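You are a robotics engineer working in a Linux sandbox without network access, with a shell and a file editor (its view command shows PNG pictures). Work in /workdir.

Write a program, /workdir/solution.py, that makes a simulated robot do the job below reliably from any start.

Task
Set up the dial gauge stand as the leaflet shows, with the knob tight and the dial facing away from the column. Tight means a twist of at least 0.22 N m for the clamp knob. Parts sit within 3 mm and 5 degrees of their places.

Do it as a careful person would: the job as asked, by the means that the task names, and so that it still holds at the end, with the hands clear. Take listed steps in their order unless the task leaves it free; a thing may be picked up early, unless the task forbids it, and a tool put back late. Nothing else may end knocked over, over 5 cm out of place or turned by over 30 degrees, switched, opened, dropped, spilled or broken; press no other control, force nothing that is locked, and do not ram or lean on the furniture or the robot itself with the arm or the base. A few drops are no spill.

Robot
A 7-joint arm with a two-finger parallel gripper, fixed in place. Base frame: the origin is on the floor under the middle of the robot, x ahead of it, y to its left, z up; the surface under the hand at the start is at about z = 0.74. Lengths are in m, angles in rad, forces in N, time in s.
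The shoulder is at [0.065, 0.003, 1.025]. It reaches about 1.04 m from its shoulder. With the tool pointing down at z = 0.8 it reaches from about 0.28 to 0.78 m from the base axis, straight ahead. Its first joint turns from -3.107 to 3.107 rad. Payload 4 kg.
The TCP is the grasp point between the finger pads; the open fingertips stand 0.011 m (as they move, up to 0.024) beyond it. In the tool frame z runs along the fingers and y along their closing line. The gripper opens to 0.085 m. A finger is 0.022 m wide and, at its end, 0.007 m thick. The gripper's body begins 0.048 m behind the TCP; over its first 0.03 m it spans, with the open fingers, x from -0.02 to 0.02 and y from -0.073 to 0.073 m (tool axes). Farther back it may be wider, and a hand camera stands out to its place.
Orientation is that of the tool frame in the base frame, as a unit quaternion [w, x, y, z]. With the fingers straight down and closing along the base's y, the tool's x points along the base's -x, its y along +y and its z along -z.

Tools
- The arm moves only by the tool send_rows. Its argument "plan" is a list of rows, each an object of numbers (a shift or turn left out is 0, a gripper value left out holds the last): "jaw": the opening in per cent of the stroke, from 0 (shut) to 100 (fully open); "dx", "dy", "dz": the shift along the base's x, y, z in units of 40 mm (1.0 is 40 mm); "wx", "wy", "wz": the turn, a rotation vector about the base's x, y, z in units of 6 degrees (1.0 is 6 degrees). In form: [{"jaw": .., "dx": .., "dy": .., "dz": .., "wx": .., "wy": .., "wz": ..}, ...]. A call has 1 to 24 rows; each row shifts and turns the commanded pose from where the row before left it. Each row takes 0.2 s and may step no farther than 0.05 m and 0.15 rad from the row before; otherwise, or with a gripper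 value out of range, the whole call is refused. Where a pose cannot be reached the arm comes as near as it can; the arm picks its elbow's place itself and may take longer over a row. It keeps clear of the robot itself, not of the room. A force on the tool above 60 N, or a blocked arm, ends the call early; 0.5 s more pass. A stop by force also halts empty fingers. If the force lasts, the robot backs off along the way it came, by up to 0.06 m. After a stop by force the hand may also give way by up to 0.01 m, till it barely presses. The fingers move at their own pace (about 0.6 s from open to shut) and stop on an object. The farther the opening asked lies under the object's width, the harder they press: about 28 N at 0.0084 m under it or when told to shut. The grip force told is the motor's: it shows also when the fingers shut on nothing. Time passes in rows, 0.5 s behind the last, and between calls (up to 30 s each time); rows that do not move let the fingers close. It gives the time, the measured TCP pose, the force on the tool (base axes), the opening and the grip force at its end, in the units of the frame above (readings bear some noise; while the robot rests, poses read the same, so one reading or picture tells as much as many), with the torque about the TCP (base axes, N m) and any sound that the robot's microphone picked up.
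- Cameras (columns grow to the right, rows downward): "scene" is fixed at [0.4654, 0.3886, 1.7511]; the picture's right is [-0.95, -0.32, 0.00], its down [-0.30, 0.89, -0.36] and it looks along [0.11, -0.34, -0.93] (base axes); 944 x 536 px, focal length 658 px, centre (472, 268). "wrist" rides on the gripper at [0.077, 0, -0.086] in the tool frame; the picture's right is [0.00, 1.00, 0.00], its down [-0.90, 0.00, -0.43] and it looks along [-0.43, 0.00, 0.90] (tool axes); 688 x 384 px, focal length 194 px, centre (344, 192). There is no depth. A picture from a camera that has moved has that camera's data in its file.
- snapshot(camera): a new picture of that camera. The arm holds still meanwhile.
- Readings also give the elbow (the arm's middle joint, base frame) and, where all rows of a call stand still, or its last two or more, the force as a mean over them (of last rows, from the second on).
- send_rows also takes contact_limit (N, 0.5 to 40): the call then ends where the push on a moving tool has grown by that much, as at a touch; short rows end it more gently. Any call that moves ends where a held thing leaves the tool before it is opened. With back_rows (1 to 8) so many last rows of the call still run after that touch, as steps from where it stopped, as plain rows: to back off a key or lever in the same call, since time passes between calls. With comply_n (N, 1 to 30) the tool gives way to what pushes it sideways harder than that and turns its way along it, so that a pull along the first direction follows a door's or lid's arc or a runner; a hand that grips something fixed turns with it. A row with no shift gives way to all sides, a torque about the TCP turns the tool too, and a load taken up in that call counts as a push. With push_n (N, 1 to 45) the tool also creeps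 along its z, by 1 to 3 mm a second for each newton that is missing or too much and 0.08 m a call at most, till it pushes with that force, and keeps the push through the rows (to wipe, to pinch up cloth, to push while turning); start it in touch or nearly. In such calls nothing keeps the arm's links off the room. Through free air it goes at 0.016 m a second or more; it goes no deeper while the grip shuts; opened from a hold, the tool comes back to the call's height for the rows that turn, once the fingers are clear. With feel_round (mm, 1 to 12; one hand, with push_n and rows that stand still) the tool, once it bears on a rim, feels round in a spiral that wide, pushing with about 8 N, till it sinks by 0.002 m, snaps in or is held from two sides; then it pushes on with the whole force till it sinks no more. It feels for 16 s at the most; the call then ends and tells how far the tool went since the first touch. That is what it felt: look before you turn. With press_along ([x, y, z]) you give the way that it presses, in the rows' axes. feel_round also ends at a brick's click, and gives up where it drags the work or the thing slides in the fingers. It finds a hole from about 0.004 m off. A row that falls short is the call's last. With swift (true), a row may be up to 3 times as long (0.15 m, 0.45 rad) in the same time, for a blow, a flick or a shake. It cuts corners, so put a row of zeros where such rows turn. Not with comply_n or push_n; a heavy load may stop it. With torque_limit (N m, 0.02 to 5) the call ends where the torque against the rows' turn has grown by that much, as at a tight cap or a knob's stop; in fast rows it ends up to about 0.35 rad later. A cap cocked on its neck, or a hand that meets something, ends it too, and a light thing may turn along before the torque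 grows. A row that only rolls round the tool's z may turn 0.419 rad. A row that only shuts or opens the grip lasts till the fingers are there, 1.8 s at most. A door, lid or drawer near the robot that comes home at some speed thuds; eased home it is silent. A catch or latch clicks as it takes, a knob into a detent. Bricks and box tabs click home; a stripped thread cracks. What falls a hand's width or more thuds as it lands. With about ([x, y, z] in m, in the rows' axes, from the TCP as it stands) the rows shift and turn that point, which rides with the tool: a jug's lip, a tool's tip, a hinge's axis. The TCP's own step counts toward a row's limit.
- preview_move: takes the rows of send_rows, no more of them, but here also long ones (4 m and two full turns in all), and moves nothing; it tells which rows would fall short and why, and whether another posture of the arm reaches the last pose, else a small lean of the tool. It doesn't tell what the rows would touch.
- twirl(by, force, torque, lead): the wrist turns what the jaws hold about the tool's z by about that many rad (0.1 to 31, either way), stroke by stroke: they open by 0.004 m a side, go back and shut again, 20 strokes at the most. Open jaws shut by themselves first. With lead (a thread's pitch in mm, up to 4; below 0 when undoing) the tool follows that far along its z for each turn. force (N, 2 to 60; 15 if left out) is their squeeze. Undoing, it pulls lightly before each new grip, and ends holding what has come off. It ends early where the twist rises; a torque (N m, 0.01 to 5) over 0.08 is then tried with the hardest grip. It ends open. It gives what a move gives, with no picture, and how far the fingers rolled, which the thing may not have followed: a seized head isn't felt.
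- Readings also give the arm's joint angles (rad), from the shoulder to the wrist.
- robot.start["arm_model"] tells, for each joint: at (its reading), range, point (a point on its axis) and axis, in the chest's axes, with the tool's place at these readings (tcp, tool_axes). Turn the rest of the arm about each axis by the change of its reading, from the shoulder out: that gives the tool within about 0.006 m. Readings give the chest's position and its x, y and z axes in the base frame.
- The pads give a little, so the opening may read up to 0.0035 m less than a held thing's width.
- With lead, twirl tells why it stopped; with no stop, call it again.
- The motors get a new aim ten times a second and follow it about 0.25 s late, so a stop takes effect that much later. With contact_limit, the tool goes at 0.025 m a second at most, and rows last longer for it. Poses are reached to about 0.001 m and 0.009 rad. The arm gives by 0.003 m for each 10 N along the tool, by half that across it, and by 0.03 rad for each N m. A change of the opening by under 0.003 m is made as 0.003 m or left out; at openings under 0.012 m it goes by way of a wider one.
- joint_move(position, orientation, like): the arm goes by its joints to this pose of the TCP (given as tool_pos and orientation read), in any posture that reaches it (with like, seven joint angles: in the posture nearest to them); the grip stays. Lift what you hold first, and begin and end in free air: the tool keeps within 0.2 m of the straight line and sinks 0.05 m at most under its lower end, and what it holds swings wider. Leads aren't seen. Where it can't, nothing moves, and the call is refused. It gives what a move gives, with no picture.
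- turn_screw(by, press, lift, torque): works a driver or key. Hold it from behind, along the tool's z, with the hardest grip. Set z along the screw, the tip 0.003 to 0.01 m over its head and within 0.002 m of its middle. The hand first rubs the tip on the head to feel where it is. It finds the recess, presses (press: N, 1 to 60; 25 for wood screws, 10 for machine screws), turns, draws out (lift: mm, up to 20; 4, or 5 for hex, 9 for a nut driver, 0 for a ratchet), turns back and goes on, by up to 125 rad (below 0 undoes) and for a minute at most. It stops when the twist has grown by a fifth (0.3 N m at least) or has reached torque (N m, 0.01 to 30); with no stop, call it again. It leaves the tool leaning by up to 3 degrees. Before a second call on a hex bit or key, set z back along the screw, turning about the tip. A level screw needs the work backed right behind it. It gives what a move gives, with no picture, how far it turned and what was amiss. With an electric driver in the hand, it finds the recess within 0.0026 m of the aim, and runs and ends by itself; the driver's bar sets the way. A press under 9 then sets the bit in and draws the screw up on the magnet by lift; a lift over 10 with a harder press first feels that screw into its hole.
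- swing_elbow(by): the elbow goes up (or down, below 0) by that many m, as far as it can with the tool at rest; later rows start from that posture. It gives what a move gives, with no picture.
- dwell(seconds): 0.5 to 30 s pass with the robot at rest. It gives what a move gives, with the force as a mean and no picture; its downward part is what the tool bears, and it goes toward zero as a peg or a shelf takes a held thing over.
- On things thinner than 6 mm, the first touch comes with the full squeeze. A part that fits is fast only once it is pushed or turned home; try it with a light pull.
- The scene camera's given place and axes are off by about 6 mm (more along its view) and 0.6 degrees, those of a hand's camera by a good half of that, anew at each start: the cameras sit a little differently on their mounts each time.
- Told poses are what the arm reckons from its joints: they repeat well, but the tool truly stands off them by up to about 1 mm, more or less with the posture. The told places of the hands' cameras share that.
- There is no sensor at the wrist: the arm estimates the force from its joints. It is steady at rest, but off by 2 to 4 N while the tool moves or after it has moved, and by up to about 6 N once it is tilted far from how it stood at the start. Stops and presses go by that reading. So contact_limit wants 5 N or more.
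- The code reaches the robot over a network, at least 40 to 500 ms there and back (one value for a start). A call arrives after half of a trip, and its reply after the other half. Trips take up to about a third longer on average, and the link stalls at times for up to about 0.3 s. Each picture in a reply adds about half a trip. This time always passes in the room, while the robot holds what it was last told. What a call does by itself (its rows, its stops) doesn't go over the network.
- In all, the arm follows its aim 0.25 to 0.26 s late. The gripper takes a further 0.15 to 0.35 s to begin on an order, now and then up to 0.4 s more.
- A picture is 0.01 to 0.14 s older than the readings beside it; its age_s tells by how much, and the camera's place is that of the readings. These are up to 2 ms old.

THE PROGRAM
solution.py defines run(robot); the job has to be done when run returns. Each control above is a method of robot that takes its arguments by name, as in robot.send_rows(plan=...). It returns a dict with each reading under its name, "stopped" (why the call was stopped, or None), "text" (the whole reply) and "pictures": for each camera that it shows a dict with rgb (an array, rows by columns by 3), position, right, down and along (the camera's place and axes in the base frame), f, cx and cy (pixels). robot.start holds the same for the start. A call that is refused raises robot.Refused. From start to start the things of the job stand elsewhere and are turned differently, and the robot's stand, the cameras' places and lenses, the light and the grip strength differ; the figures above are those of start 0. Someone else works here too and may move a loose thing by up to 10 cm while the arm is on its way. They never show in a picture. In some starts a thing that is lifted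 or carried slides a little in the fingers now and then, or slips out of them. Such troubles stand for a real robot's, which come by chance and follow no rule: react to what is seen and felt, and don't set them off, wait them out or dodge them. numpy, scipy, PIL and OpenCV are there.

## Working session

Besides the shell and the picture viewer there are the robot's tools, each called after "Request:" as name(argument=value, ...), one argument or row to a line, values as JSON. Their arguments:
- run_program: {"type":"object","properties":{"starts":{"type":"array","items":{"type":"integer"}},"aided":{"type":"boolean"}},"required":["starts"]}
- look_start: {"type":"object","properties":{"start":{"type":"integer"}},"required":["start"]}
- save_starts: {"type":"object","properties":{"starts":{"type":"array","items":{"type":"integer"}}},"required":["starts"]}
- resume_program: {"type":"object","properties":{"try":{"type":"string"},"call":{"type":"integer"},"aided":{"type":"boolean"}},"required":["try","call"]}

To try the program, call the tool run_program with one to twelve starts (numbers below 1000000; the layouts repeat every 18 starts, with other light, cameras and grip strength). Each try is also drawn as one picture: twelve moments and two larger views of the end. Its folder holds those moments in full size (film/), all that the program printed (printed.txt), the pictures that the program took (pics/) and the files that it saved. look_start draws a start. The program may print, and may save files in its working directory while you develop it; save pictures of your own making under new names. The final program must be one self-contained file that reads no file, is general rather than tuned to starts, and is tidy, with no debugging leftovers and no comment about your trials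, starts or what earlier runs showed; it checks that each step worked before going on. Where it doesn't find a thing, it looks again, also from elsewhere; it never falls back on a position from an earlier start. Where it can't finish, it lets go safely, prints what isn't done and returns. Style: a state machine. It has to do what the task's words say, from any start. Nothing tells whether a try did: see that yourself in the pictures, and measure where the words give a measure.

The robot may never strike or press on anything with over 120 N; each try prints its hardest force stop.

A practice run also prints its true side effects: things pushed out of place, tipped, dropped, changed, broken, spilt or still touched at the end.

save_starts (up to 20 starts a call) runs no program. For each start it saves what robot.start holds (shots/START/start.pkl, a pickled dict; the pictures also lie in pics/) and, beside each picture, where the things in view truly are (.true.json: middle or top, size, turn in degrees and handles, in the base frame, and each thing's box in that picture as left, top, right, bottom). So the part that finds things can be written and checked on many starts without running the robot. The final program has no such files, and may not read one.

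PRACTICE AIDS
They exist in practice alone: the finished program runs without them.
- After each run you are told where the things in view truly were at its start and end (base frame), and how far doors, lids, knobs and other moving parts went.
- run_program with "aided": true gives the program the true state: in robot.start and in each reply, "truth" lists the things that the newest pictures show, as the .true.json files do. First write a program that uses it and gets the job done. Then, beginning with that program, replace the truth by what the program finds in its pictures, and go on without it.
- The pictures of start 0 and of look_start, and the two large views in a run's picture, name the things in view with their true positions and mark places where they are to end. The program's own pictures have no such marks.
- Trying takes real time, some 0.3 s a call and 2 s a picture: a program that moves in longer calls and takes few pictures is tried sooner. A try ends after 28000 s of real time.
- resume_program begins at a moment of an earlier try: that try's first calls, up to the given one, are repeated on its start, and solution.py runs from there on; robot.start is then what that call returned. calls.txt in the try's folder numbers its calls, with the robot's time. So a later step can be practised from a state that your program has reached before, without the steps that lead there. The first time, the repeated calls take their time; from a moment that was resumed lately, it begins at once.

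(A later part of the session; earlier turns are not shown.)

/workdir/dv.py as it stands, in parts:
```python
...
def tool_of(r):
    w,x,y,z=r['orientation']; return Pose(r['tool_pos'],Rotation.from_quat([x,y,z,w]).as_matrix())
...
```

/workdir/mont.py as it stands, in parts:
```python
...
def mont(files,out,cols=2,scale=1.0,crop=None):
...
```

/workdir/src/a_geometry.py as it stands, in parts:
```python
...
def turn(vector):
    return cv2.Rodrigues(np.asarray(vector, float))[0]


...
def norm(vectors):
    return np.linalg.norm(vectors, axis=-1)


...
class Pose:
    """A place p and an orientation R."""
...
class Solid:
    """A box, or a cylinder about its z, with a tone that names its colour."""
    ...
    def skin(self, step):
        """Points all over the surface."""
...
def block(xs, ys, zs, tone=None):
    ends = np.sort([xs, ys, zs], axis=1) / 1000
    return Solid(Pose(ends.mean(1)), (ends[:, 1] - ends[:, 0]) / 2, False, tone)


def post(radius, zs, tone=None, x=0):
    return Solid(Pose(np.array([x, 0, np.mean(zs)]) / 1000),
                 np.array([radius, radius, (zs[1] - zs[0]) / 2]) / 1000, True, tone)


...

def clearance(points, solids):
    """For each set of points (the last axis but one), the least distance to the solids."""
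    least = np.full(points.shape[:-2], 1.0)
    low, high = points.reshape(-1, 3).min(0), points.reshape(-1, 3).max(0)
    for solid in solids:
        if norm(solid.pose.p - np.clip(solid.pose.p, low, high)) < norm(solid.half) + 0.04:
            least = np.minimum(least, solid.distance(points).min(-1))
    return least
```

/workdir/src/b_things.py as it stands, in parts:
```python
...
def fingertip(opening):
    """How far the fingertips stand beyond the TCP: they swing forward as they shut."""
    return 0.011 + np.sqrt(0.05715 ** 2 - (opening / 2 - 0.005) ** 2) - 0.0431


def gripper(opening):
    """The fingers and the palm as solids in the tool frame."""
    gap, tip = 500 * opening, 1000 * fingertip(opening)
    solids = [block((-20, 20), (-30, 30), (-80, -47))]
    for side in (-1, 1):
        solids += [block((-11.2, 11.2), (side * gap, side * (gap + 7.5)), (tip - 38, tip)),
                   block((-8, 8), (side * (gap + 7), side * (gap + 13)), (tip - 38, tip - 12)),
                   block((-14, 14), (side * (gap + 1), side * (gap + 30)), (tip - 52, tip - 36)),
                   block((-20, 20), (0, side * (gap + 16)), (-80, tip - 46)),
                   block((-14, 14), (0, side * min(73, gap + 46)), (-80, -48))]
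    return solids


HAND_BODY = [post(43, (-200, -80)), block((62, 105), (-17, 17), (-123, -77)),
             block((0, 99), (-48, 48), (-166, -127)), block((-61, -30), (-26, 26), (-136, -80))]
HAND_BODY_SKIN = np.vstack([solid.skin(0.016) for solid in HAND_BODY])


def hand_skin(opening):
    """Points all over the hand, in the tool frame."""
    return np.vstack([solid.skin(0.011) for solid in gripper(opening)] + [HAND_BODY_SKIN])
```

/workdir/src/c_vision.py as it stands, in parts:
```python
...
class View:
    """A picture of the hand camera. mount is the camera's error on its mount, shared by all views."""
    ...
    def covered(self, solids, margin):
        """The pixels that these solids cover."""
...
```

```bash
cd /workdir; cat src/c_vision.py
```

```text
# ---------------------------------------------------------------------------- vision

CAMERA_ON_TOOL = Pose([0.0773, 0.0, -0.0858], turn(-0.445 * Y) @ np.array([[0, -1, 0], [1, 0, 0], [0, 0, 1]]))


class View:
    """A picture of the hand camera. mount is the camera's error on its mount, shared by all views."""

    def __init__(self, picture, mount, tool, opening):
        axes = np.array([picture["right"], picture["down"], picture["along"]], float).T
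        self.told = Pose(picture["position"], Rotation.from_matrix(axes).as_matrix())
        self.focal, self.centre = picture["f"], np.array([picture["cx"], picture["cy"]]) - 0.5
        self.mount, self.tool = mount, tool
        rgb = np.asarray(picture["rgb"], np.float32)
        self.size = np.array(rgb.shape[1::-1])
        self.image = cv2.GaussianBlur(rgb * (140 / max(np.median(rgb), 1)), (0, 0), 0.6)
        self.fingers = [solid.placed(tool) for solid in gripper(opening)]
        self.free = ~self.covered(self.fingers + [HAND_BODY[0].placed(tool)], 3)
        self.tones = self.find_tones()

    @property
    def camera(self):
        return self.told * Pose(self.mount[:3], turn(self.mount[3:]))

    def pixels(self, points, camera=None):
        local = (camera or self.camera).local(points)
        return self.centre + self.focal * local[..., :2] / np.maximum(local[..., 2:], 0.004)

    def sample(self, image, pixels, order=cv2.INTER_LINEAR):
        """The image at these pixels, 0 outside."""
        flat = np.clip(pixels, -9, 9999).astype(np.float32).reshape(-1, 2)
        rows = np.resize(flat, (len(flat) // 1024 + 1, 1024, 2))
        values = cv2.remap(image, rows[..., 0], rows[..., 1], order).reshape(-1, *image.shape[2:])
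        return values[:len(flat)].reshape(pixels.shape[:-1] + image.shape[2:])

    def covered(self, solids, margin):
        """The pixels that these solids cover."""
        mask = np.zeros(self.size[::-1], np.uint8)
        camera = self.camera
        for solid in solids:
            points = solid.skin(0.008 if solid.is_round else 0.03)
            points = points[camera.local(points)[:, 2] > 0.015]
            if len(points) > 2:
                cv2.fillConvexPoly(mask, cv2.convexHull(np.rint(self.pixels(points)).astype(np.int32)), 1)
        return cv2.dilate(mask, np.ones((2 * margin + 1,) * 2, np.uint8)) > 0

    def find_tones(self):
        """For each tone, how well each pixel fits it, judged against the green bench around it."""
        log = np.log(cv2.GaussianBlur(self.image, (0, 0), 0.6) + 8)
        red, green, blue = log.transpose(2, 0, 1)
        colour = np.dstack([log.mean(2), green - (red + blue) / 2, blue - red])
        calm = cv2.GaussianBlur(colour, (0, 0), 2)
        greenest = self.free & (calm[..., 1] > np.percentile(calm[..., 1][self.free], 80) - 0.06)
        usual = np.median(calm[greenest], 0)
        bench = (greenest & (np.abs(calm[..., 2] - usual[2]) < 0.12)).astype(np.float32)[..., None]

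        def around(image):
            small = cv2.resize(image, None, fx=1 / 8, fy=1 / 8, interpolation=cv2.INTER_AREA)
            return cv2.resize(cv2.GaussianBlur(small, (0, 0), 4), tuple(self.size.tolist()))

        local = (around(calm * bench) + 0.01 * usual) / (around(bench)[..., None] + 0.01)
        light, greener, bluer = (colour - local).astype(np.float32).transpose(2, 0, 1)
        is_blue, is_brass = ramp(bluer, 0.17, 0.3), ramp(-bluer, 0.15, 0.25)
        plain = (1 - is_blue) * (1 - is_brass)
        grey = ramp(-greener, 0.035, 0.075)
        bench = plain * (1 - grey) * ramp(light, -1.1, -0.8) * ramp(-light, -0.3, -0.18)
        return {"bench": bench, "blue": is_blue, "brass": is_brass, "hole": ramp(-light, 0.1, 0.4),
                "black": plain * (1 - bench) * ramp(-light, 0.15, 0.45),
                "granite": plain * (1 - bench) * ramp(-light, -0.25, 0.0),
                "steel": plain * (1 - bench) * ramp(light, -0.5, -0.25),
                "white": plain * (1 - bench) * ramp(light, 0.0, 0.2),
                "rod": np.maximum(1 - bench, ramp(np.abs(light), 0.1, 0.25)), "paper": 1 - bench}

    def seen_edges(self, thing, pose, blockers, step):
        """The thing's edge points (in its own frame) and tangents that this view can show."""
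        eye = self.camera.p
        points, tangents = thing.edges(pose.local(eye), step)
        placed = pose(points)
        pixels = self.pixels(placed)
        seen = ((pixels > 6) & (pixels < self.size - 7)).all(1) & (self.camera.local(placed)[:, 2] > 0.02)
        for solid in self.fingers + list(blockers):
            seen &= ~solid.hides(eye, placed, 0.0006)
        along = self.pixels(pose(points + 1e-4 * tangents)) - pixels
        seen &= norm(along) * norm(placed - eye) > 0.3e-4 * self.focal
        return points[seen], tangents[seen]

    def normals(self, points, tangents):
        along = self.pixels(points + 1e-4 * tangents) - self.pixels(points)
        return along[..., ::-1] * [-1, 1] / (norm(along)[..., None] + 1e-12)

    def nearest_edges(self, points, tangents, reach):
        """Where the picture has an edge across each point, that way across, and how clear it is."""
        pixels, normals = self.pixels(points), self.normals(points, tangents)
        offsets = np.arange(-reach - 1, reach + 1.01, 0.25)
        line = pixels[:, None] + offsets[:, None] * normals[:, None]
        profile = sum(self.sample(self.image, line + k * normals[:, None, ::-1] * [1, -1], cv2.INTER_CUBIC)
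                      for k in (-1, 0, 1)) / 3
        slope = norm(profile[:, 4:] - profile[:, :-4])
        before, here, after, offsets = slope[:, :-2], slope[:, 1:-1], slope[:, 2:], offsets[3:-3]
        merit = here * (here >= before) * (here > after) * np.exp(-0.5 * (offsets / reach) ** 2)
        best = np.arange(len(points)), merit.argmax(1)
        bend = np.minimum((before - 2 * here + after)[best], -1e-6)
        found = offsets[best[1]] + 0.125 * (before - after)[best] / bend
        return pixels + found[:, None] * normals, normals, (merit[best] > 0) * ramp(here[best], 3, 15)

    def edge_match(self, points, tangents):
        """How well the picture's edges follow each set of points, from 0 to 1."""
        pixels, normals = self.pixels(points), self.normals(points, tangents)
        across = norm(self.sample(self.image, pixels + normals) - self.sample(self.image, pixels - normals))
        beside = normals[..., ::-1] * [1, -1]
        along = norm(self.sample(self.image, pixels + beside) - self.sample(self.image, pixels - beside))
        return (np.maximum(across - along, 0) / (across + 15)).mean(-1)


def fit(views, thing, pose, spread, frame=None, blockers=(), reaches=(4, 3, 2, 1.5, 1.5), mount_spread=None):
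    """Fit the thing's edges to the views; return its pose and the share of edge points that agree.

    spread tells how far the pose may be off in the six ways of frame (0 holds one fast). With
    mount_spread, the camera's mount is fitted too.
    """
    frame = frame or Pose(pose(thing.middle))
    spread = np.r_[spread, np.zeros(6) if mount_spread is None else mount_spread]
    free = np.flatnonzero(spread)
    mount, change, share = views[0].mount, np.zeros(12), 0.0
    first_mount = mount.copy()
    for reach in reaches:
        now, matches = pose.nudged(change[:6], frame), []
        for view in views:
            step = 2.5 * norm(now.p - view.camera.p) / view.focal
            points, tangents = view.seen_edges(thing, now, blockers, step)
            if len(points):
                matches.append((view, points) + view.nearest_edges(now(points), tangents @ now.R.T, reach))
        if sum(len(match[1]) for match in matches) < 10:
            return now, 0.0

        def misses(trial):
            moved, shifted = pose.nudged(trial[:6], frame), first_mount + trial[6:]
            on_mount = Pose(shifted[:3], turn(shifted[3:]))
            return np.concatenate([((view.pixels(moved(points), view.told * on_mount) - found) * normals).sum(1)
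                                   for view, points, found, normals, _ in matches])

        clear = np.concatenate([match[4] for match in matches])
        miss, step = misses(change), np.zeros(len(free))
        slopes = np.array([misses(change + 1e-6 * np.eye(12)[k]) - miss for k in free]).T / 1e-6
        for _ in range(8):
            weight = clear / (1 + ((miss + slopes @ step) / (0.3 * reach)) ** 2) ** 2 / 0.5 ** 2
            step = -np.linalg.solve(slopes.T * weight @ slopes + np.diag(spread[free] ** -2.0),
                                    slopes.T @ (weight * miss) + change[free] / spread[free] ** 2)
        change[free] += step
        mount[:] = first_mount + change[6:]
        share = np.mean((np.abs(miss + slopes @ step) < 0.7) * ramp(clear, 0, 0.3))
    return pose.nudged(change[:6], frame), share


def best_match(view, thing, poses, blockers=()):
    """Of poses that lie near each other, the one whose edges the view shows best."""
    middle = poses[len(poses) // 2]
    points, tangents = view.seen_edges(thing, middle, blockers, 3 * norm(middle.p - view.camera.p) / view.focal)
    if len(points) < 10:
        return middle
    return poses[view.edge_match(np.array([pose(points) for pose in poses]),
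                                 np.array([tangents @ pose.R.T for pose in poses])).argmax()]


class Pattern:
    """How a thing looks from above as it rests: points that show its tones, and points around it."""

    def __init__(self, thing, resting):
        self.thing, self.resting = thing, resting
        self.period = thing.period if abs(resting.R[2, 2]) > 0.9 else FULL
        skin = resting(thing.skin)
        low, high = skin.min(0), skin.max(0)
        self.step = max(0.0025, np.sqrt(np.prod((high - low)[:2])) / 16)
        plan = grid(*[np.arange(low[k] - 0.012, high[k] + 0.012, self.step / 2) for k in (0, 1)])
        heights = np.linspace(low[2], high[2], 40)
        columns = np.dstack([np.repeat(plan[:, None], len(heights), 1), np.tile(heights, (len(plan), 1))])
        top, foot, gap = -np.ones(len(plan)), np.ones(len(plan)), np.ones(len(plan))
        tones = np.full(len(plan), "", object)
        for solid in thing.placed(resting):
            distance = solid.distance(columns)
            inside = distance < 1e-4
            highest = np.where(inside, heights, -1).max(1)
            tones[highest > top] = solid.tone
            top, foot = np.maximum(top, highest), np.minimum(foot, np.where(inside, heights, 1).min(1))
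            gap = np.minimum(gap, distance.min(1))
        points = np.c_[plan, top]
        for centre, radius, tone in thing.circles:
            tones[(norm(resting.local(points) - centre) < radius) & (resting.R[2, 2] ** 2 > 0.9)] = tone
        shuffled = np.random.default_rng(0).permutation
        inner = np.flatnonzero(top >= 0)
        self.inner = []
        for tone in sorted(set(tones[inner])):
            chosen = shuffled(inner[tones[inner] == tone])
            self.inner.append((tone, points[chosen[:max(12, int(60 * len(chosen) / len(inner)))]]))
        self.inner.sort(key=lambda group: -len(group[1]))
        outer = shuffled(np.flatnonzero((gap > 0.002) & (gap < 0.004 + self.step / 2)))[:48]
        nearest = inner[norm(plan[outer, None] - plan[inner]).argmin(1)]
        self.outer, self.outward = plan[outer], plan[outer] - plan[nearest]
        self.heights = foot[nearest], top[nearest]

    def score(self, views, masks, places, level, ground):
        """How well the views show the thing at each place (x, y, yaw), with the tone ground around it."""
        cos, sin = np.cos(places[:, 2:]), np.sin(places[:, 2:])

        def spun(points):
            return np.dstack([cos * points[:, 0] - sin * points[:, 1], sin * points[:, 0] + cos * points[:, 1]])

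        def placed(points, heights):
            flat = spun(points) + places[:, None, :2]
            return np.dstack([flat, np.broadcast_to(level + heights, flat.shape[:2])])

        inner = [(tone, placed(points, points[:, 2])) for tone, points in self.inner]
        sums, shown = np.zeros((2, 2, len(places))), np.zeros(len(places))
        for view, mask in zip(views, masks):
            way = np.c_[places[:, :2], np.full(len(places), level)] - view.camera.p
            steep = -way[:, 2] / norm(way)
            near = steep > 0.5
            if not near.any():
                continue

            def seen(tone, points):
                return view.sample(np.dstack([tone * mask, mask]), view.pixels(points[near])).sum(1).T

            facing = (spun(self.outward) * way[:, None, :2]).sum(2) < 0
            around = view.tones[ground] if ground else 1 - view.tones[self.inner[0][0]]
            inside = sum(seen(view.tones[tone], points) for tone, points in inner)
            outside = seen(around, placed(self.outer, np.where(facing, *self.heights)))
            sums[:, :, near] += np.array([inside, outside]) * steep[near] ** 4
            shown[near] = np.maximum(shown[near], inside[1] / sum(points.shape[1] for _, points in inner))
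        return np.prod(sums[:, 0] / (sums[:, 1] + 1e-6), 0) * ramp(shown, 0.35, 0.7)

    def likely_places(self, views, masks, level, ground, centre, radius):
        """The places around centre that are worth scoring: the thing's main tone with ground near it."""
        tone, points = self.inner[0]
        anchor = points.mean(0)
        spots = grid(*[np.arange(c - radius, c + radius, self.step) for c in centre[:2]], [level + anchor[2]])
        spots = spots[norm((spots - centre)[:, :2]) <= radius]
        rim = circle(0, norm(self.outer - anchor[:2]).max(), 1)[0]
        worth = np.zeros(len(spots), bool)
        for view, mask in zip(views, masks):
            way = spots - view.camera.p
            nearby = cv2.blur(view.tones[tone] * mask, (7, 7))
            hits = np.flatnonzero((way[:, 2] < -0.5 * norm(way)) & (view.sample(nearby, view.pixels(spots)) > 0.3))
            if ground and len(hits):
                hits = hits[view.sample(view.tones[ground], view.pixels(spots[hits, None] + rim)).mean(1) > 0.3]
            worth[hits] = True
        yaws = np.arange(0, self.period, np.pi / 12) if self.period else np.zeros(1)
        return np.vstack([np.c_[(spots[worth] - turn(yaw * Z) @ anchor)[:, :2], np.full(worth.sum(), yaw)]
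                          for yaw in yaws])

    def search(self, views, known, level, ground, centre, radius):
        """The thing's likeliest pose around centre, and its merit from 0 to 1. known are other solids."""
        masks = [(view.free & ~view.covered(known, 1)).astype(np.float32) for view in views]
        places = self.likely_places(views, masks, level, ground, centre, radius)
        scores = np.concatenate([self.score(views, masks, some, level, ground)
                                 for some in np.array_split(places, len(places) // 4000 + 1)])
        best = 0.0, None
        for _ in range(4):
            if not len(scores) or scores.max() < max(0.25, 0.8 * best[0]):
                break
            place = places[scores.argmax()]
            scores[(norm(places[:, :2] - place[:2]) < 0.02) & (np.abs(wrap(places[:, 2] - place[2])) < 0.6)] = 0
            steps = np.linspace(-1, 1, 5)
            finer = place + grid(steps * self.step, steps * self.step, steps * 0.18 if self.period else [0])
            place = finer[self.score(views, masks, finer, level, ground).argmax()]
            pose = Pose([*place[:2], level], turn(place[2] * Z)) * self.resting
            close = closest_views(views, pose(self.thing.middle), 2)
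            pose, share = fit(close, self.thing, pose, [0.004, 0.004, 0, 0, 0, 0.15 * bool(self.period)],
                              blockers=known)
            flat = pose * self.resting.inverse()
            place = np.array([[*flat.p[:2], np.arctan2(flat.R[1, 0], flat.R[0, 0])]])
            merit = self.score(views, masks, place, level, ground)[0] * (0.5 + 0.5 * ramp(share, 0.2, 0.8))
            best = max(best, (merit, pose), key=lambda entry: entry[0])
        return best


def closest_views(views, point, count):
    """The views that show the point best: from near, and clear of the fingers."""
    def shows(view):
        near = view.pixels(point + circle(0, 0.02, 1)[0])
        return (view.sample(view.free.astype(np.float32), near).mean() + 0.01) / norm(point - view.camera.p) ** 2

    ranked = sorted(views, key=shows, reverse=True)[:count]
    return [view for view in ranked if shows(view) > 0.5 * shows(ranked[0])]


def find_leaflet(views, level, base):
    """The pose of the leaflet that stands behind the base, by the bench in front of it and beside it."""
    up = LEAFLET.solids[0].pose.R[:, 2]
    across = np.outer(np.linspace(-0.2, 0.2, 11), Y)
    ends = [np.outer([0.02, 0.05, 0.08], up) + side * Y for side in (-1, 1)]
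    groups = [("paper", across + 0.015 * up), ("bench", across - 0.012 * X)]
    groups += [(tone, end * [1, half, 1]) for end in ends for tone, half in (("paper", 0.2), ("bench", 0.225))]
    best = 0.4, None
    feet = grid(base[0] + np.arange(0.06, 0.4, 0.008), base[1] + np.arange(-0.3, 0.3, 0.012), [level])
    for yaw in np.arange(-0.7, 0.71, 0.05):
        score = np.ones(len(feet))
        for tone, points in groups:
            points = feet[:, None] + points @ turn(yaw * Z).T
            sums = sum(view.sample(np.dstack([view.tones[tone] * view.free, view.free]), view.pixels(points)).sum(1)
                       for view in views)
            score *= sums[:, 0] / (sums[:, 1] + 0.1)
        best = max(best, (score.max(), Pose(feet[score.argmax()], turn(yaw * Z))), key=lambda entry: entry[0])
    if best[1] is None:
        return None
    return fit(closest_views(views, best[1].p, 3), LEAFLET, best[1], [0.01, 0.01, 0, 0, 0, 0.05],
               reaches=(8, 5, 3, 2))[0]
```

```bash
cd /workdir; cat lib0.py; cat dv.py; cat t_det.py; cat mont.py; cat exp.py
```

```text
import numpy as np, pickle, time, cv2
from scipy.spatial.transform import Rotation as Rot
R0=np.diag([1.,-1,-1])
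def rv(v): return Rot.from_rotvec(v).as_matrix()
def rz(a): return rv([0,0,a])
def R_of(r):
    w,x,y,z=r['orientation']; return Rot.from_quat([x,y,z,w]).as_matrix()
def hand(yaw=0,lean=0):
    return rz(yaw)@rv([0,-lean,0])@R0
def quat(R):
    x,y,z,w=Rot.from_matrix(R).as_quat(); return [float(a) for a in (w,x,y,z)]
class Kin:
    def __init__(s,start):
        m=start['arm_model']; s.at=np.array(m['at']); s.rng=np.array(m['range']); s.pt=np.array(m['point'])+start['chest position']
        s.ax=np.array(m['axis']); s.ax/=np.linalg.norm(s.ax,axis=1)[:,None]; s.tcp=np.array(m['tcp'])+start['chest position']; s.R=R_of(start)
    def fk(s,q):
        R=np.eye(3);t=np.zeros(3);A=[];P=[]
        for a,p,d in zip(s.ax,s.pt,q-s.at):
            A.append(R@a);P.append(R@p+t); Q=cv2.Rodrigues(a*d)[0]; t=t+R@(p-Q@p); R=R@Q
        p=R@s.tcp+t; A=np.array(A);P=np.array(P)
        return p,R@s.R,np.vstack([np.cross(A,p-P).T,A.T])
    def ik(s,p,R,q):
        q=np.array(q,float); free=[0,1,3,4,5,6]
        for i in range(60):
            pp,RR,J=s.fk(q); e=np.r_[p-pp,0.3*cv2.Rodrigues(R@RR.T)[0].ravel()]; J[3:]*=.3; J=J[:,free]
            if np.linalg.norm(e)<1e-4: break
            d=J.T@np.linalg.solve(J@J.T+1e-4*np.eye(6),e); q[free]+=d*min(1,.4/np.abs(d).max()); q=np.clip(q,s.rng[:,0],s.rng[:,1])
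        return q,np.linalg.norm(e)
class Arm:
    def __init__(s,robot):
        s.robot=robot; s.r=robot.start; s.kin=Kin(robot.start) if 'arm_model' in robot.start else None; s.log=[]
    @property
    def p(s): return np.array(s.r['tool_pos'])
    @property
    def R(s): return R_of(s.r)
    def rows(s,plan,**k):
        s.r=s.robot.send_rows(plan=plan,**k); return s.r
    def go(s,p,R,step=.04,tail=0,**k):
        d=np.array(p)-s.p; w=Rot.from_matrix(R@s.R.T).as_rotvec()
        n=int(max(1,np.ceil(np.linalg.norm(d)/step),np.ceil(np.linalg.norm(w)/0.14)))
        row=dict(zip(('dx','dy','dz','wx','wy','wz'),map(float,np.r_[d/n/.04,np.degrees(w)/n/6])))
        return s.rows([row]*n+[{'dx':0}]*tail,**k)
    def joint(s,p,R,yaw):
        az=np.arctan2(p[1],p[0]-.06); q,e=s.kin.ik(np.array(p),R,[az,.5,0,1.3,0,1.3,0])
        s.r=s.robot.joint_move(position=list(map(float,p)),orientation=quat(R),like=list(map(float,q))); return q,e
    def snap(s,name,camera='wrist'):
        x=s.robot.snapshot(camera=camera); s.log.append((name,{k:v for k,v in s.r.items()},x['pictures'][camera],x.get('truth'))); return x['pictures'][camera]
    def show(s,*a):
        r=s.r; print(*a,r['tool_pos'],r['orientation'],r['joint angles'],r['force'],r['width'],r['finger_force'],r['clock'],r['stopped'])
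import pickle,glob,time,sys,numpy as np,cv2
from mont import mont
np.set_printoptions(precision=4,suppress=True,linewidth=200)
for f in ('a_geometry','b_things','c_vision'): exec(compile(open(f'src/{f}.py').read(),f'src/{f}.py','exec'))
def tool_of(r):
    w,x,y,z=r['orientation']; return Pose(r['tool_pos'],Rotation.from_quat([x,y,z,w]).as_matrix())
def overlay(v,items,k=4,pad=14,whole=False,blockers=()):
    P=[pose(v.seen_edges(t,pose,blockers,2.5*norm(pose.p-v.camera.p)/v.focal)[0]) for t,pose in items]
    uv=v.pixels(np.vstack(P+[items[0][1].p[None]]))
    a=np.zeros(2,int) if whole else np.clip(uv.min(0)-pad,0,v.size-20).astype(int); b=v.size if whole else np.clip(uv.max(0)+pad,a+10,v.size).astype(int)
    im=cv2.resize(np.clip(v.image,0,255).astype(np.uint8)[a[1]:b[1],a[0]:b[0],::-1],None,fx=k,fy=k,interpolation=cv2.INTER_CUBIC)
    for q in (uv-a+.5)*k-.5: cv2.circle(im,tuple(int(round(t)) for t in q),1 if k>2 else 0,(0,0,255),-1)
    return im
from dv import *
L=pickle.load(open('runs/008_start2/log.pkl','rb'))
for l in L[:3]:
    v=View(l[2],np.zeros(6),tool_of(l[1]),.085); c=tool_of(l[1]).inverse()*v.told; print(c.p,turn_vector(c.R@CAMERA_ON_TOOL.R.T))
t=time.time(); PAT={th:Pattern(th,Pose()) for th in PARTS+[BASE,REST]}; print('pat',time.time()-t)
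ims=[]
for s in [2,3,4,5,7,9,11,12,13,14,15,16]:
    L=pickle.load(open(f'runs/008_start{s}/log.pkl','rb')); T={t['name']:t for l in L for t in l[3]}
    t=time.time(); m=np.zeros(6); V=[View(l[2],m,tool_of(l[1]),.085) for l in L]; out=[]; found={}
    c=np.array([.65,0.05,0]); ts=[time.time()-t]
    for th in [BASE,LEAFLET,REST,BUSH,BRACKET,GAUGE,KNOB,SLEEVE,ANVIL,CYLINDER]:
        t=time.time()
        known=[x for k,p in found.items() for x in k.placed(p)]
        if th is LEAFLET: sc,p=1,find_leaflet(V,.74,found[BASE].p)
        elif th is BUSH: sc,p=PAT[th].search(V,[],.782,None,found[REST].p,.05)
        else: sc,p=PAT[th].search(V,known,.74,'bench',c,.6)
        ts.append(time.time()-t)
        if p is None: out.append(th.name[-5:]+' none'); continue
        found[th]=p; tr=T.get({'granite base':'granite stand base'}.get(th.name,th.name))
        cen=p([-.019,0,0] if th is BRACKET else [.0215,0,0] if th is GAUGE else [0,0,0])
        e=norm(cen[:2]-tr['centre'][:2])*1000 if tr else -1
        yaw=np.degrees(np.arctan2(p.R[1,0],p.R[0,0])); dy=np.degrees(wrap(np.radians(yaw-tr['yaw']))) if tr and th.period else yaw*bool(th.period)
        out.append('%s %.2f %.0f'%(th.name[-5:],sc,e)+('/%.0f'%dy if th.period else ''))
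    print(s,' | '.join(out),np.round(ts,1).sum())
    if s in (2,7,14,15): ims.append(overlay(V[3],list(found.items()),1,whole=True)); ims.append((np.dstack([V[3].tones['blue']+V[3].tones['black']*.6,V[3].tones['bench']*.6,V[3].tones['steel']])*V[3].free[...,None]*255).clip(0,255).astype(np.uint8))
print(np.round(ts,2))
mont(ims,'v/m.png',2)
import sys,cv2,numpy as np
def mont(files,out,cols=2,scale=1.0,crop=None):
    ims=[]
    for f in files:
        im=cv2.imread(f) if isinstance(f,str) else f
        if crop: im=im[crop[1]:crop[3],crop[0]:crop[2]]
        im=cv2.resize(im,None,fx=scale,fy=scale,interpolation=cv2.INTER_CUBIC if scale>1 else cv2.INTER_AREA)
        if isinstance(f,str): cv2.putText(im,f.split('/')[-1][:-4],(4,14),0,0.5,(0,255,255),1)
        ims.append(im)
    H=max(i.shape[0] for i in ims);W=max(i.shape[1] for i in ims)
    ims=[cv2.copyMakeBorder(i,0,H-i.shape[0],0,W-i.shape[1],0) for i in ims]
    while len(ims)%cols: ims.append(np.zeros_like(ims[0]))
    cv2.imwrite(out,np.vstack([np.hstack(ims[i:i+cols]) for i in range(0,len(ims),cols)]))
if __name__=='__main__':
    d=sys.argv[1]; cols=int(sys.argv[2]); sc=float(sys.argv[3]); crop=None if sys.argv[4]=='-' else [int(x) for x in sys.argv[4].split(',')]
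    import glob
    mont([glob.glob(f'{d}/pics/{int(n):03d}_*.png')[-1] for n in sys.argv[5:]],'v/m.png',cols,sc,crop)
def run(robot):
    a=Arm(robot)
    first=True
    for r,az in [(.47,.0),(.47,.62),(.70,.42),(.68,.03),(.70,-.36),(.47,-.55)]:
        p=[r*np.cos(az),r*np.sin(az),.97]; R=hand(az,.3)
        if first: a.joint(p,R,0); first=False
        else: a.go(p,R)
        a.snap('survey')
    pickle.dump(a.log,open('log.pkl','wb'))
```

View /workdir/start0/pics/000_scene.png

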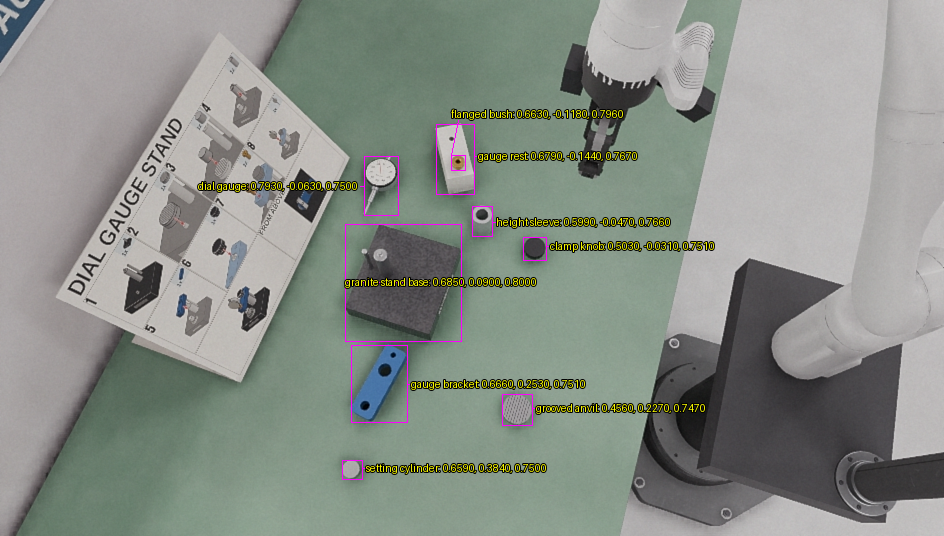

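```bash
cd /workdir; ls runs/006_start1/pics | head -80; ls runs/007_start0/pics; ls v; python -c "
import pickle
L=pickle.load(open('runs/006_start1/log.pkl','rb'))
for l in L: print(l[0], l[1]['tool_pos'], l[1]['orientation'], l[1]['width'])
L=pickle.load(open('runs/007_start0/log.pkl','rb'))
for l in L: print(l[0], l[1]['tool_pos'], l[1]['orientation'], l[1]['width'])
s=pickle.load(open('shots/1/start.pkl','rb'))
print(s.keys()); print(s['arm_model']); print(s['text'])
"
```

```text
000_scene.json
000_scene.png
000_wrist.json
000_wrist.png
003_wrist.json
003_wrist.png
007_wrist.json
007_wrist.png
010_wrist.json
010_wrist.png
012_wrist.json
012_wrist.png
014_wrist.json
014_wrist.png
017_wrist.json
017_wrist.png
019_wrist.json
019_wrist.png
021_wrist.json
021_wrist.png
026_wrist.json
026_wrist.png
029_wrist.json
029_wrist.png
031_wrist.json
031_wrist.png
036_wrist.json
036_wrist.png
039_wrist.json
039_wrist.png
041_wrist.json
041_wrist.png
044_wrist.json
044_wrist.png
046_wrist.json
046_wrist.png
049_wrist.json
049_wrist.png
051_wrist.json
051_wrist.png
053_wrist.json
053_wrist.png
056_wrist.json
056_wrist.png
061_wrist.json
061_wrist.png
063_wrist.json
063_wrist.png
065_wrist.json
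065_wrist.png
070_wrist.json
070_wrist.png
073_wrist.json
073_wrist.png
075_wrist.json
075_wrist.png
078_wrist.json
078_wrist.png
080_wrist.json
080_wrist.png
082_wrist.json
082_wrist.png
000_scene.json
000_scene.png
000_wrist.json
000_wrist.png
004_wrist.json
004_wrist.png
006_wrist.json
006_wrist.png
009_wrist.json
009_wrist.png
012_wrist.json
012_wrist.png
015_wrist.json
015_wrist.png
017_wrist.json
017_wrist.png
019_wrist.json
019_wrist.png
022_wrist.json
022_wrist.png
024_wrist.json
024_wrist.png
026_wrist.json
026_wrist.png
031_scene.json
031_scene.png
033_scene.json
033_scene.png
leaf0.png
m.png
m2.png
sc0.png
sc1.png
sc2.png
home [0.5496, 0.0398, 1.0004] [0.001, 1.0, -0.002, 0.0] 0.0853
base [0.6857, 0.0406, 0.8909] [0.0, 1.0, 0.003, 0.002] 0.0853
base [0.6847, 0.04, 0.8896] [0.0, 0.708, 0.706, -0.001] 0.0853
base [0.6846, 0.0884, 0.8874] [0.173, 0.687, 0.684, -0.173] 0.0853
base [0.6848, -0.0079, 0.8871] [-0.172, 0.684, 0.687, 0.177] 0.0853
base [0.6222, 0.0407, 0.8906] [-0.005, 0.956, -0.001, 0.294] 0.0853
base [0.684, 0.0389, 0.8899] [0.002, 0.709, -0.705, -0.001] 0.0853
base [0.686, -0.0079, 0.8886] [-0.173, 0.685, -0.685, -0.175] 0.0853
flanged bush [0.7407, -0.1432, 0.8265] [0.001, 0.708, -0.706, 0.002] 0.0853
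flanged bush [0.7265, -0.157, 0.8227] [-0.003, 0.969, -0.001, 0.247] 0.0853
flanged bush [0.721, -0.166, 0.8299] [0.291, -0.161, 0.942, 0.053] 0.0853
dial gauge [0.5803, -0.1798, 0.8024] [0.338, -0.161, 0.925, 0.059] 0.0853
dial gauge [0.6219, -0.1492, 0.7808] [0.001, 0.708, -0.706, 0.002] 0.0853
dial gauge [0.6074, -0.1636, 0.78] [0.0, 1.0, -0.002, -0.002] 0.0853
dial gauge [0.6464, -0.1542, 0.796] [0.036, 0.967, 0.096, -0.233] 0.0853
clamp knob [0.6542, -0.0968, 0.8208] [0.0, 1.0, 0.0, -0.001] 0.0853
clamp knob [0.6168, -0.1186, 0.8062] [0.384, -0.158, 0.907, 0.066] 0.0853
grooved anvil [0.5405, -0.0924, 0.7957] [0.384, -0.157, 0.907, 0.067] 0.0853
grooved anvil [0.5881, -0.0601, 0.7772] [-0.001, 0.707, -0.707, 0.001] 0.0853
grooved anvil [0.5718, -0.0746, 0.7761] [0.003, 1.0, 0.003, 0.001] 0.0853
setting cylinder [0.5179, 0.0823, 0.7808] [0.0, 1.0, 0.0, 0.003] 0.0853
setting cylinder [0.534, 0.065, 0.779] [0.004, 0.706, 0.708, 0.0] 0.0853
setting cylinder [0.5325, 0.1252, 0.8039] [0.238, 0.667, 0.662, -0.244] 0.0853
height sleeve [0.6282, 0.2596, 0.8206] [0.245, 0.664, 0.664, -0.241] 0.0853
height sleeve [0.628, 0.1986, 0.8101] [-0.002, 0.706, 0.708, -0.001] 0.0853
height sleeve [0.6124, 0.2147, 0.8113] [-0.002, 1.0, -0.001, 0.002] 0.0853
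gauge bracket [0.676, 0.2682, 0.7917] [0.0, 1.0, 0.0, -0.002] 0.0853
gauge bracket [0.6908, 0.2534, 0.7902] [0.002, 0.707, 0.707, 0.002] 0.0853
gauge bracket [0.6886, 0.284, 0.8044] [0.11, 0.698, 0.699, -0.105] 0.0853
survey [0.5799, 0.0896, 1.001] [0.002, 0.988, -0.001, 0.151] 0.0851
survey [0.5798, -0.1488, 0.9995] [0.0, 0.989, -0.001, 0.15] 0.0851
survey [0.5795, 0.3311, 0.9991] [-0.001, 0.989, 0.0, 0.149] 0.0851
jaw100 [0.6006, 0.0885, 1.0006] [0.001, 1.0, 0.0, 0.002] 0.0851
jaw80 [0.6006, 0.0886, 1.0004] [0.002, 1.0, 0.0, 0.002] 0.0679
jaw66 [0.6006, 0.0886, 1.0004] [0.002, 1.0, 0.0, 0.002] 0.056
jaw52 [0.6006, 0.0886, 1.0004] [0.002, 1.0, 0.0, 0.002] 0.0441
jaw42 [0.6006, 0.0886, 1.0004] [0.002, 1.0, 0.0, 0.002] 0.036
jaw30 [0.6006, 0.0886, 1.0004] [0.002, 1.0, 0.0, 0.002] 0.0252
jaw0 [0.6006, 0.0886, 1.0004] [0.002, 1.0, 0.0, 0.002] 0.0
top [0.7199, 0.2202, 1.3504] [-0.001, 0.708, 0.001, 0.706] 0.0448
side [0.7198, 0.2193, 1.3512] [0.498, -0.501, 0.502, -0.499] 0.0448
dict_keys(['stopped', 'text', 'clock', 'tool_pos', 'orientation', 'force', 'moment', 'width', 'finger_force', 'joint angles', 'elbow', 'chest position', 'chest axes', 'pictures', 'arm_model'])
{'at': [0.5154, 0.46949, -0.20647, 1.298, 0.09512, 1.38422, 2.42705], 'range': [[-3.05433, 3.05433], [-2.19911, 2.19911], [-3.05433, 3.05433], [0.03491, 2.53073], [-3.05433, 3.05433], [-2.04204, 2.04204], [-3.05433, 3.05433]], 'point': [[0.06, 0.0, -0.1284], [0.0626, -0.0047, 0.0], [0.1486, 0.0367, 0.1876], [0.2273, 0.0885, 0.3758], [0.3775, 0.228, 0.3376], [0.4557, 0.2966, 0.3179], [0.4556, 0.2966, 0.1505]], 'axis': [[0.0, 0.0, 1.0], [-0.493, 0.8701, 0.0], [-0.3936, -0.223, -0.8918], [-0.6416, 0.7614, 0.0928], [-0.74, -0.6463, 0.1861], [-0.6579, 0.7531, -0.0006], [0.0001, 0.0009, 1.0]], 'slides': [False, False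, False, False, False, False, False], 'tcp': [0.4556, 0.2965, 0.0084], 'tool_axes': [[-1.0, -0.0035, 0.0001], [-0.0035, 1.0, -0.0009], [-0.0001, -0.0009, -1.0]]}
clock: 0.0
tool_pos: [0.4554, 0.2966, 1.0332]
orientation: [0.0, -0.002, 1.0, -0.001]
force: [0.0, 0.0, 0.0]
moment: [0.0, 0.0, 0.0]
width: 0.0853
finger_force: 0.0
joint angles: [0.515, 0.469, -0.206, 1.299, 0.096, 1.384, 2.428]
elbow: [0.2271, 0.0889, 1.4008]
chest position: [0.0, -0.0001, 1.0248]
chest axes: [[1.0, 0.0004, 0.0], [-0.0004, 1.0, 0.0], [0.0, 0.0, 1.0]]
```

```bash
cd /workdir; cat > t_fing.py <<'E'
from dv import *
L=pickle.load(open('runs/007_start0/log.pkl','rb'))
ims=[]
for l in L:
    if l[0] in('jaw100','jaw66','jaw42','jaw30'):
        v=View(l[2],np.zeros(6),tool_of(l[1]),l[1]['width'])
        im=np.clip(v.image,0,255).astype(np.uint8)[...,::-1].copy()
        k=3
        im=cv2.resize(im,None,fx=k,fy=k,interpolation=cv2.INTER_CUBIC)
        m=cv2.resize(v.covered(v.fingers,0).astype(np.uint8),None,fx=k,fy=k,interpolation=cv2.INTER_NEAREST)
        c,_=cv2.findContours(m,cv2.RETR_LIST,cv2.CHAIN_APPROX_NONE); cv2.drawContours(im,c,-1,(0,0,255),1)
        ims.append(im[190*k:,190*k:500*k])
mont(ims,'v/m.png',2)
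E
python t_fing.py
```

```text
(no output)
```

View /workdir/v/m.png

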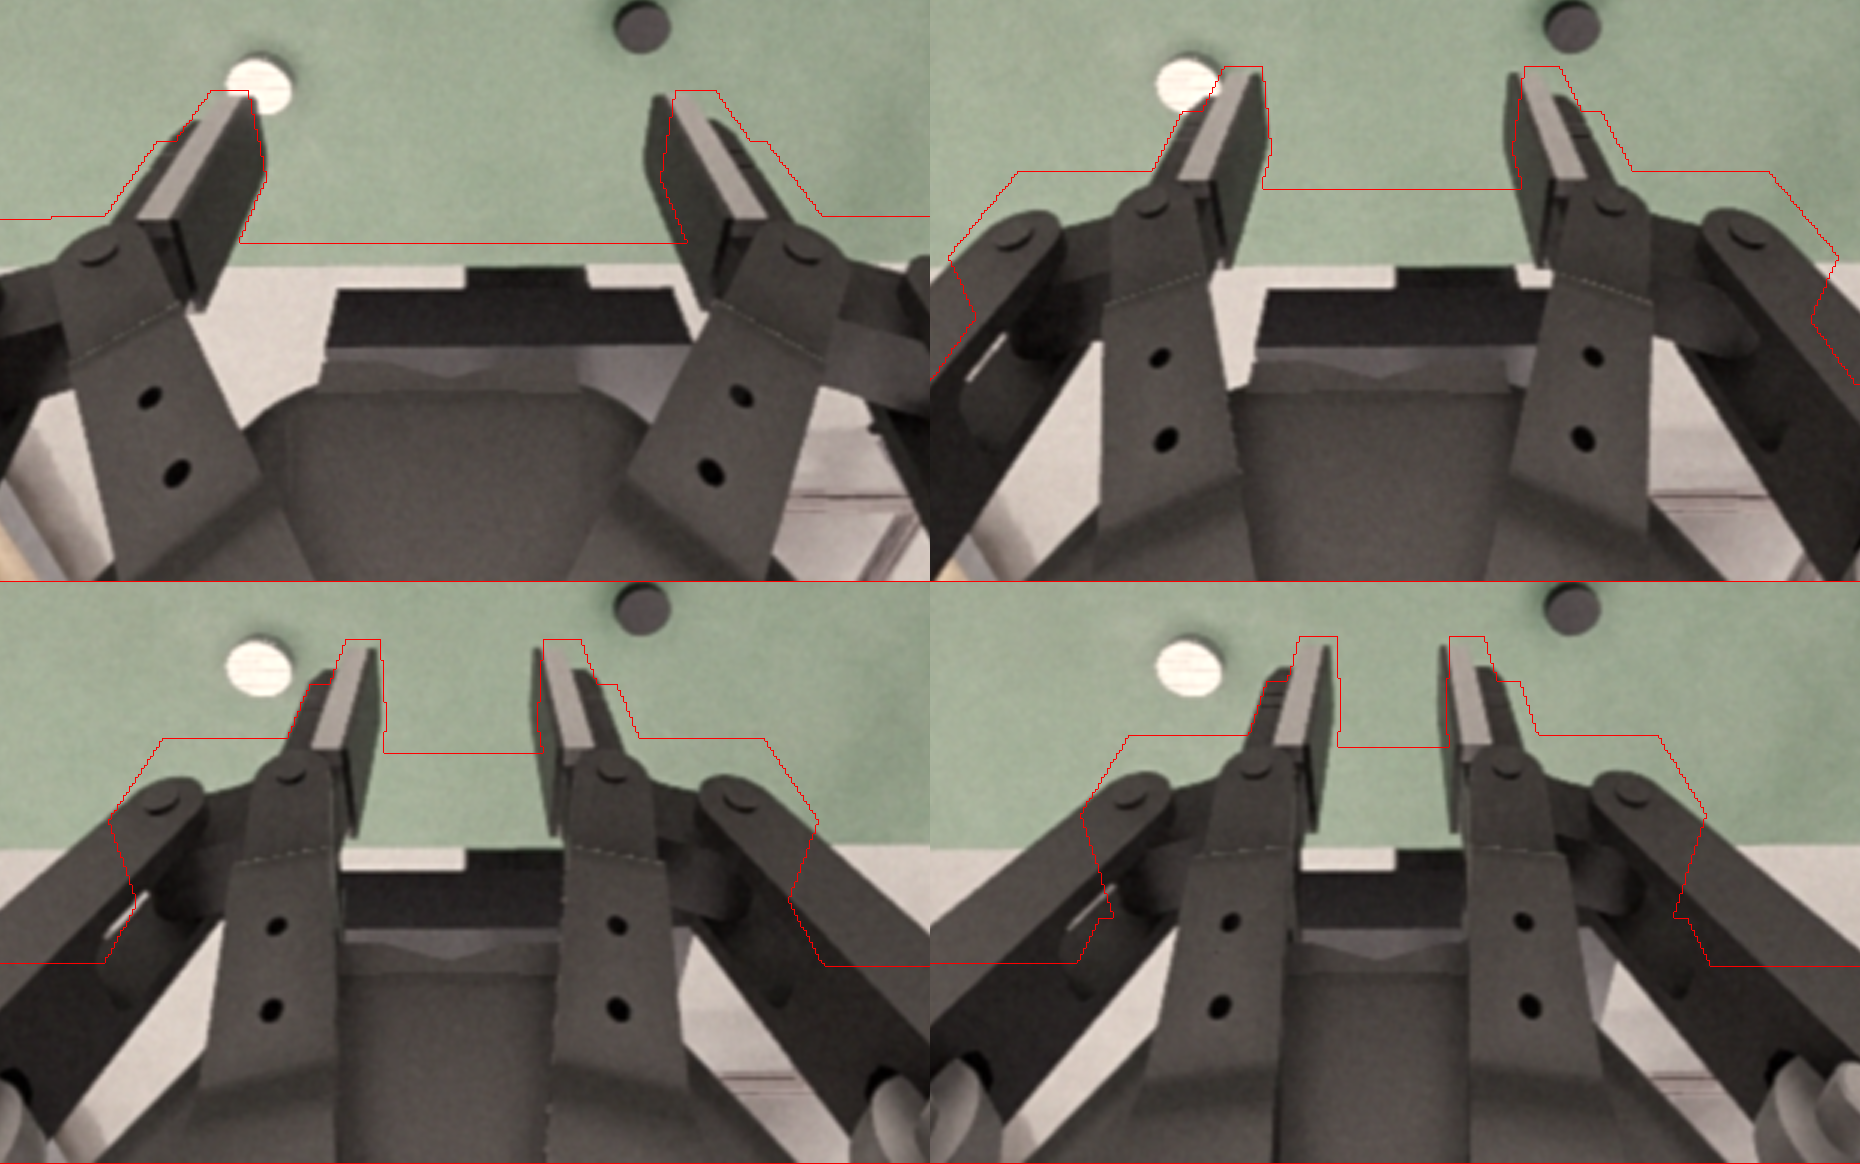

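```bash
cd /workdir; python - <<'E'
s=open('src/b_things.py').read()
i=s.index('def gripper(opening)')
s=s[:i]+'''def gripper(opening):
    """The fingers, their links and the palm as solids in the tool frame."""
    gap, tip = 500 * opening, 1000 * fingertip(opening)
    solids = [block((-19, 19), (-24, 24), (-80, -49))]
    for side in (-1, 1):
        inner, outer = np.array([side * (gap + 7.5), tip - 44.5]), np.array([side * (gap + 25.5), tip - 51])
        crank = np.array([side * 62, -87 + 1.7 * (tip - 11)])
        solids += [block((-11.2, 11.2), (side * gap, side * (gap + 7.5)), (tip - 38, tip)),
                   block((-8, 8), (side * (gap + 7), side * (gap + 13)), (tip - 38, tip - 12)),
                   link(19.5, inner, [side * 13, -77.5]), link(8, inner, outer), link(14, outer, crank)]
    return solids


HAND_BODY = [post(43, (-200, -80)), post(50, (-360, -200)), block((62, 105), (-17, 17), (-123, -77)),
             block((0, 99), (-48, 48), (-166, -127)), block((-61, -30), (-26, 26), (-136, -80))]
HAND_BODY_SKIN = np.vstack([solid.skin(0.02) for solid in HAND_BODY])


def hand_skin(opening):
    """Points all over the hand, in the tool frame."""
    return np.vstack([solid.skin(0.012) for solid in gripper(opening)] + [HAND_BODY_SKIN])


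'''
open('src/b_things.py','w').write(s)
s=open('src/a_geometry.py').read()
s=s.replace('''def clearance(points''','''def link(half_width, a, b):
    """A finger's link between the joints a and b, which are given as (y, z)."""
    a, b = np.r_[0, a] / 1000, np.r_[0, b] / 1000
    return Solid(Pose((a + b) / 2, turn(np.arctan2((b - a)[2], (b - a)[1]) * X)),
                 [half_width / 1000, norm(b - a) / 2 + 0.006, 0.0065], False)


def clearance(points''')
open('src/a_geometry.py','w').write(s)
E
python t_fing.py
```

```text
(no output)
```

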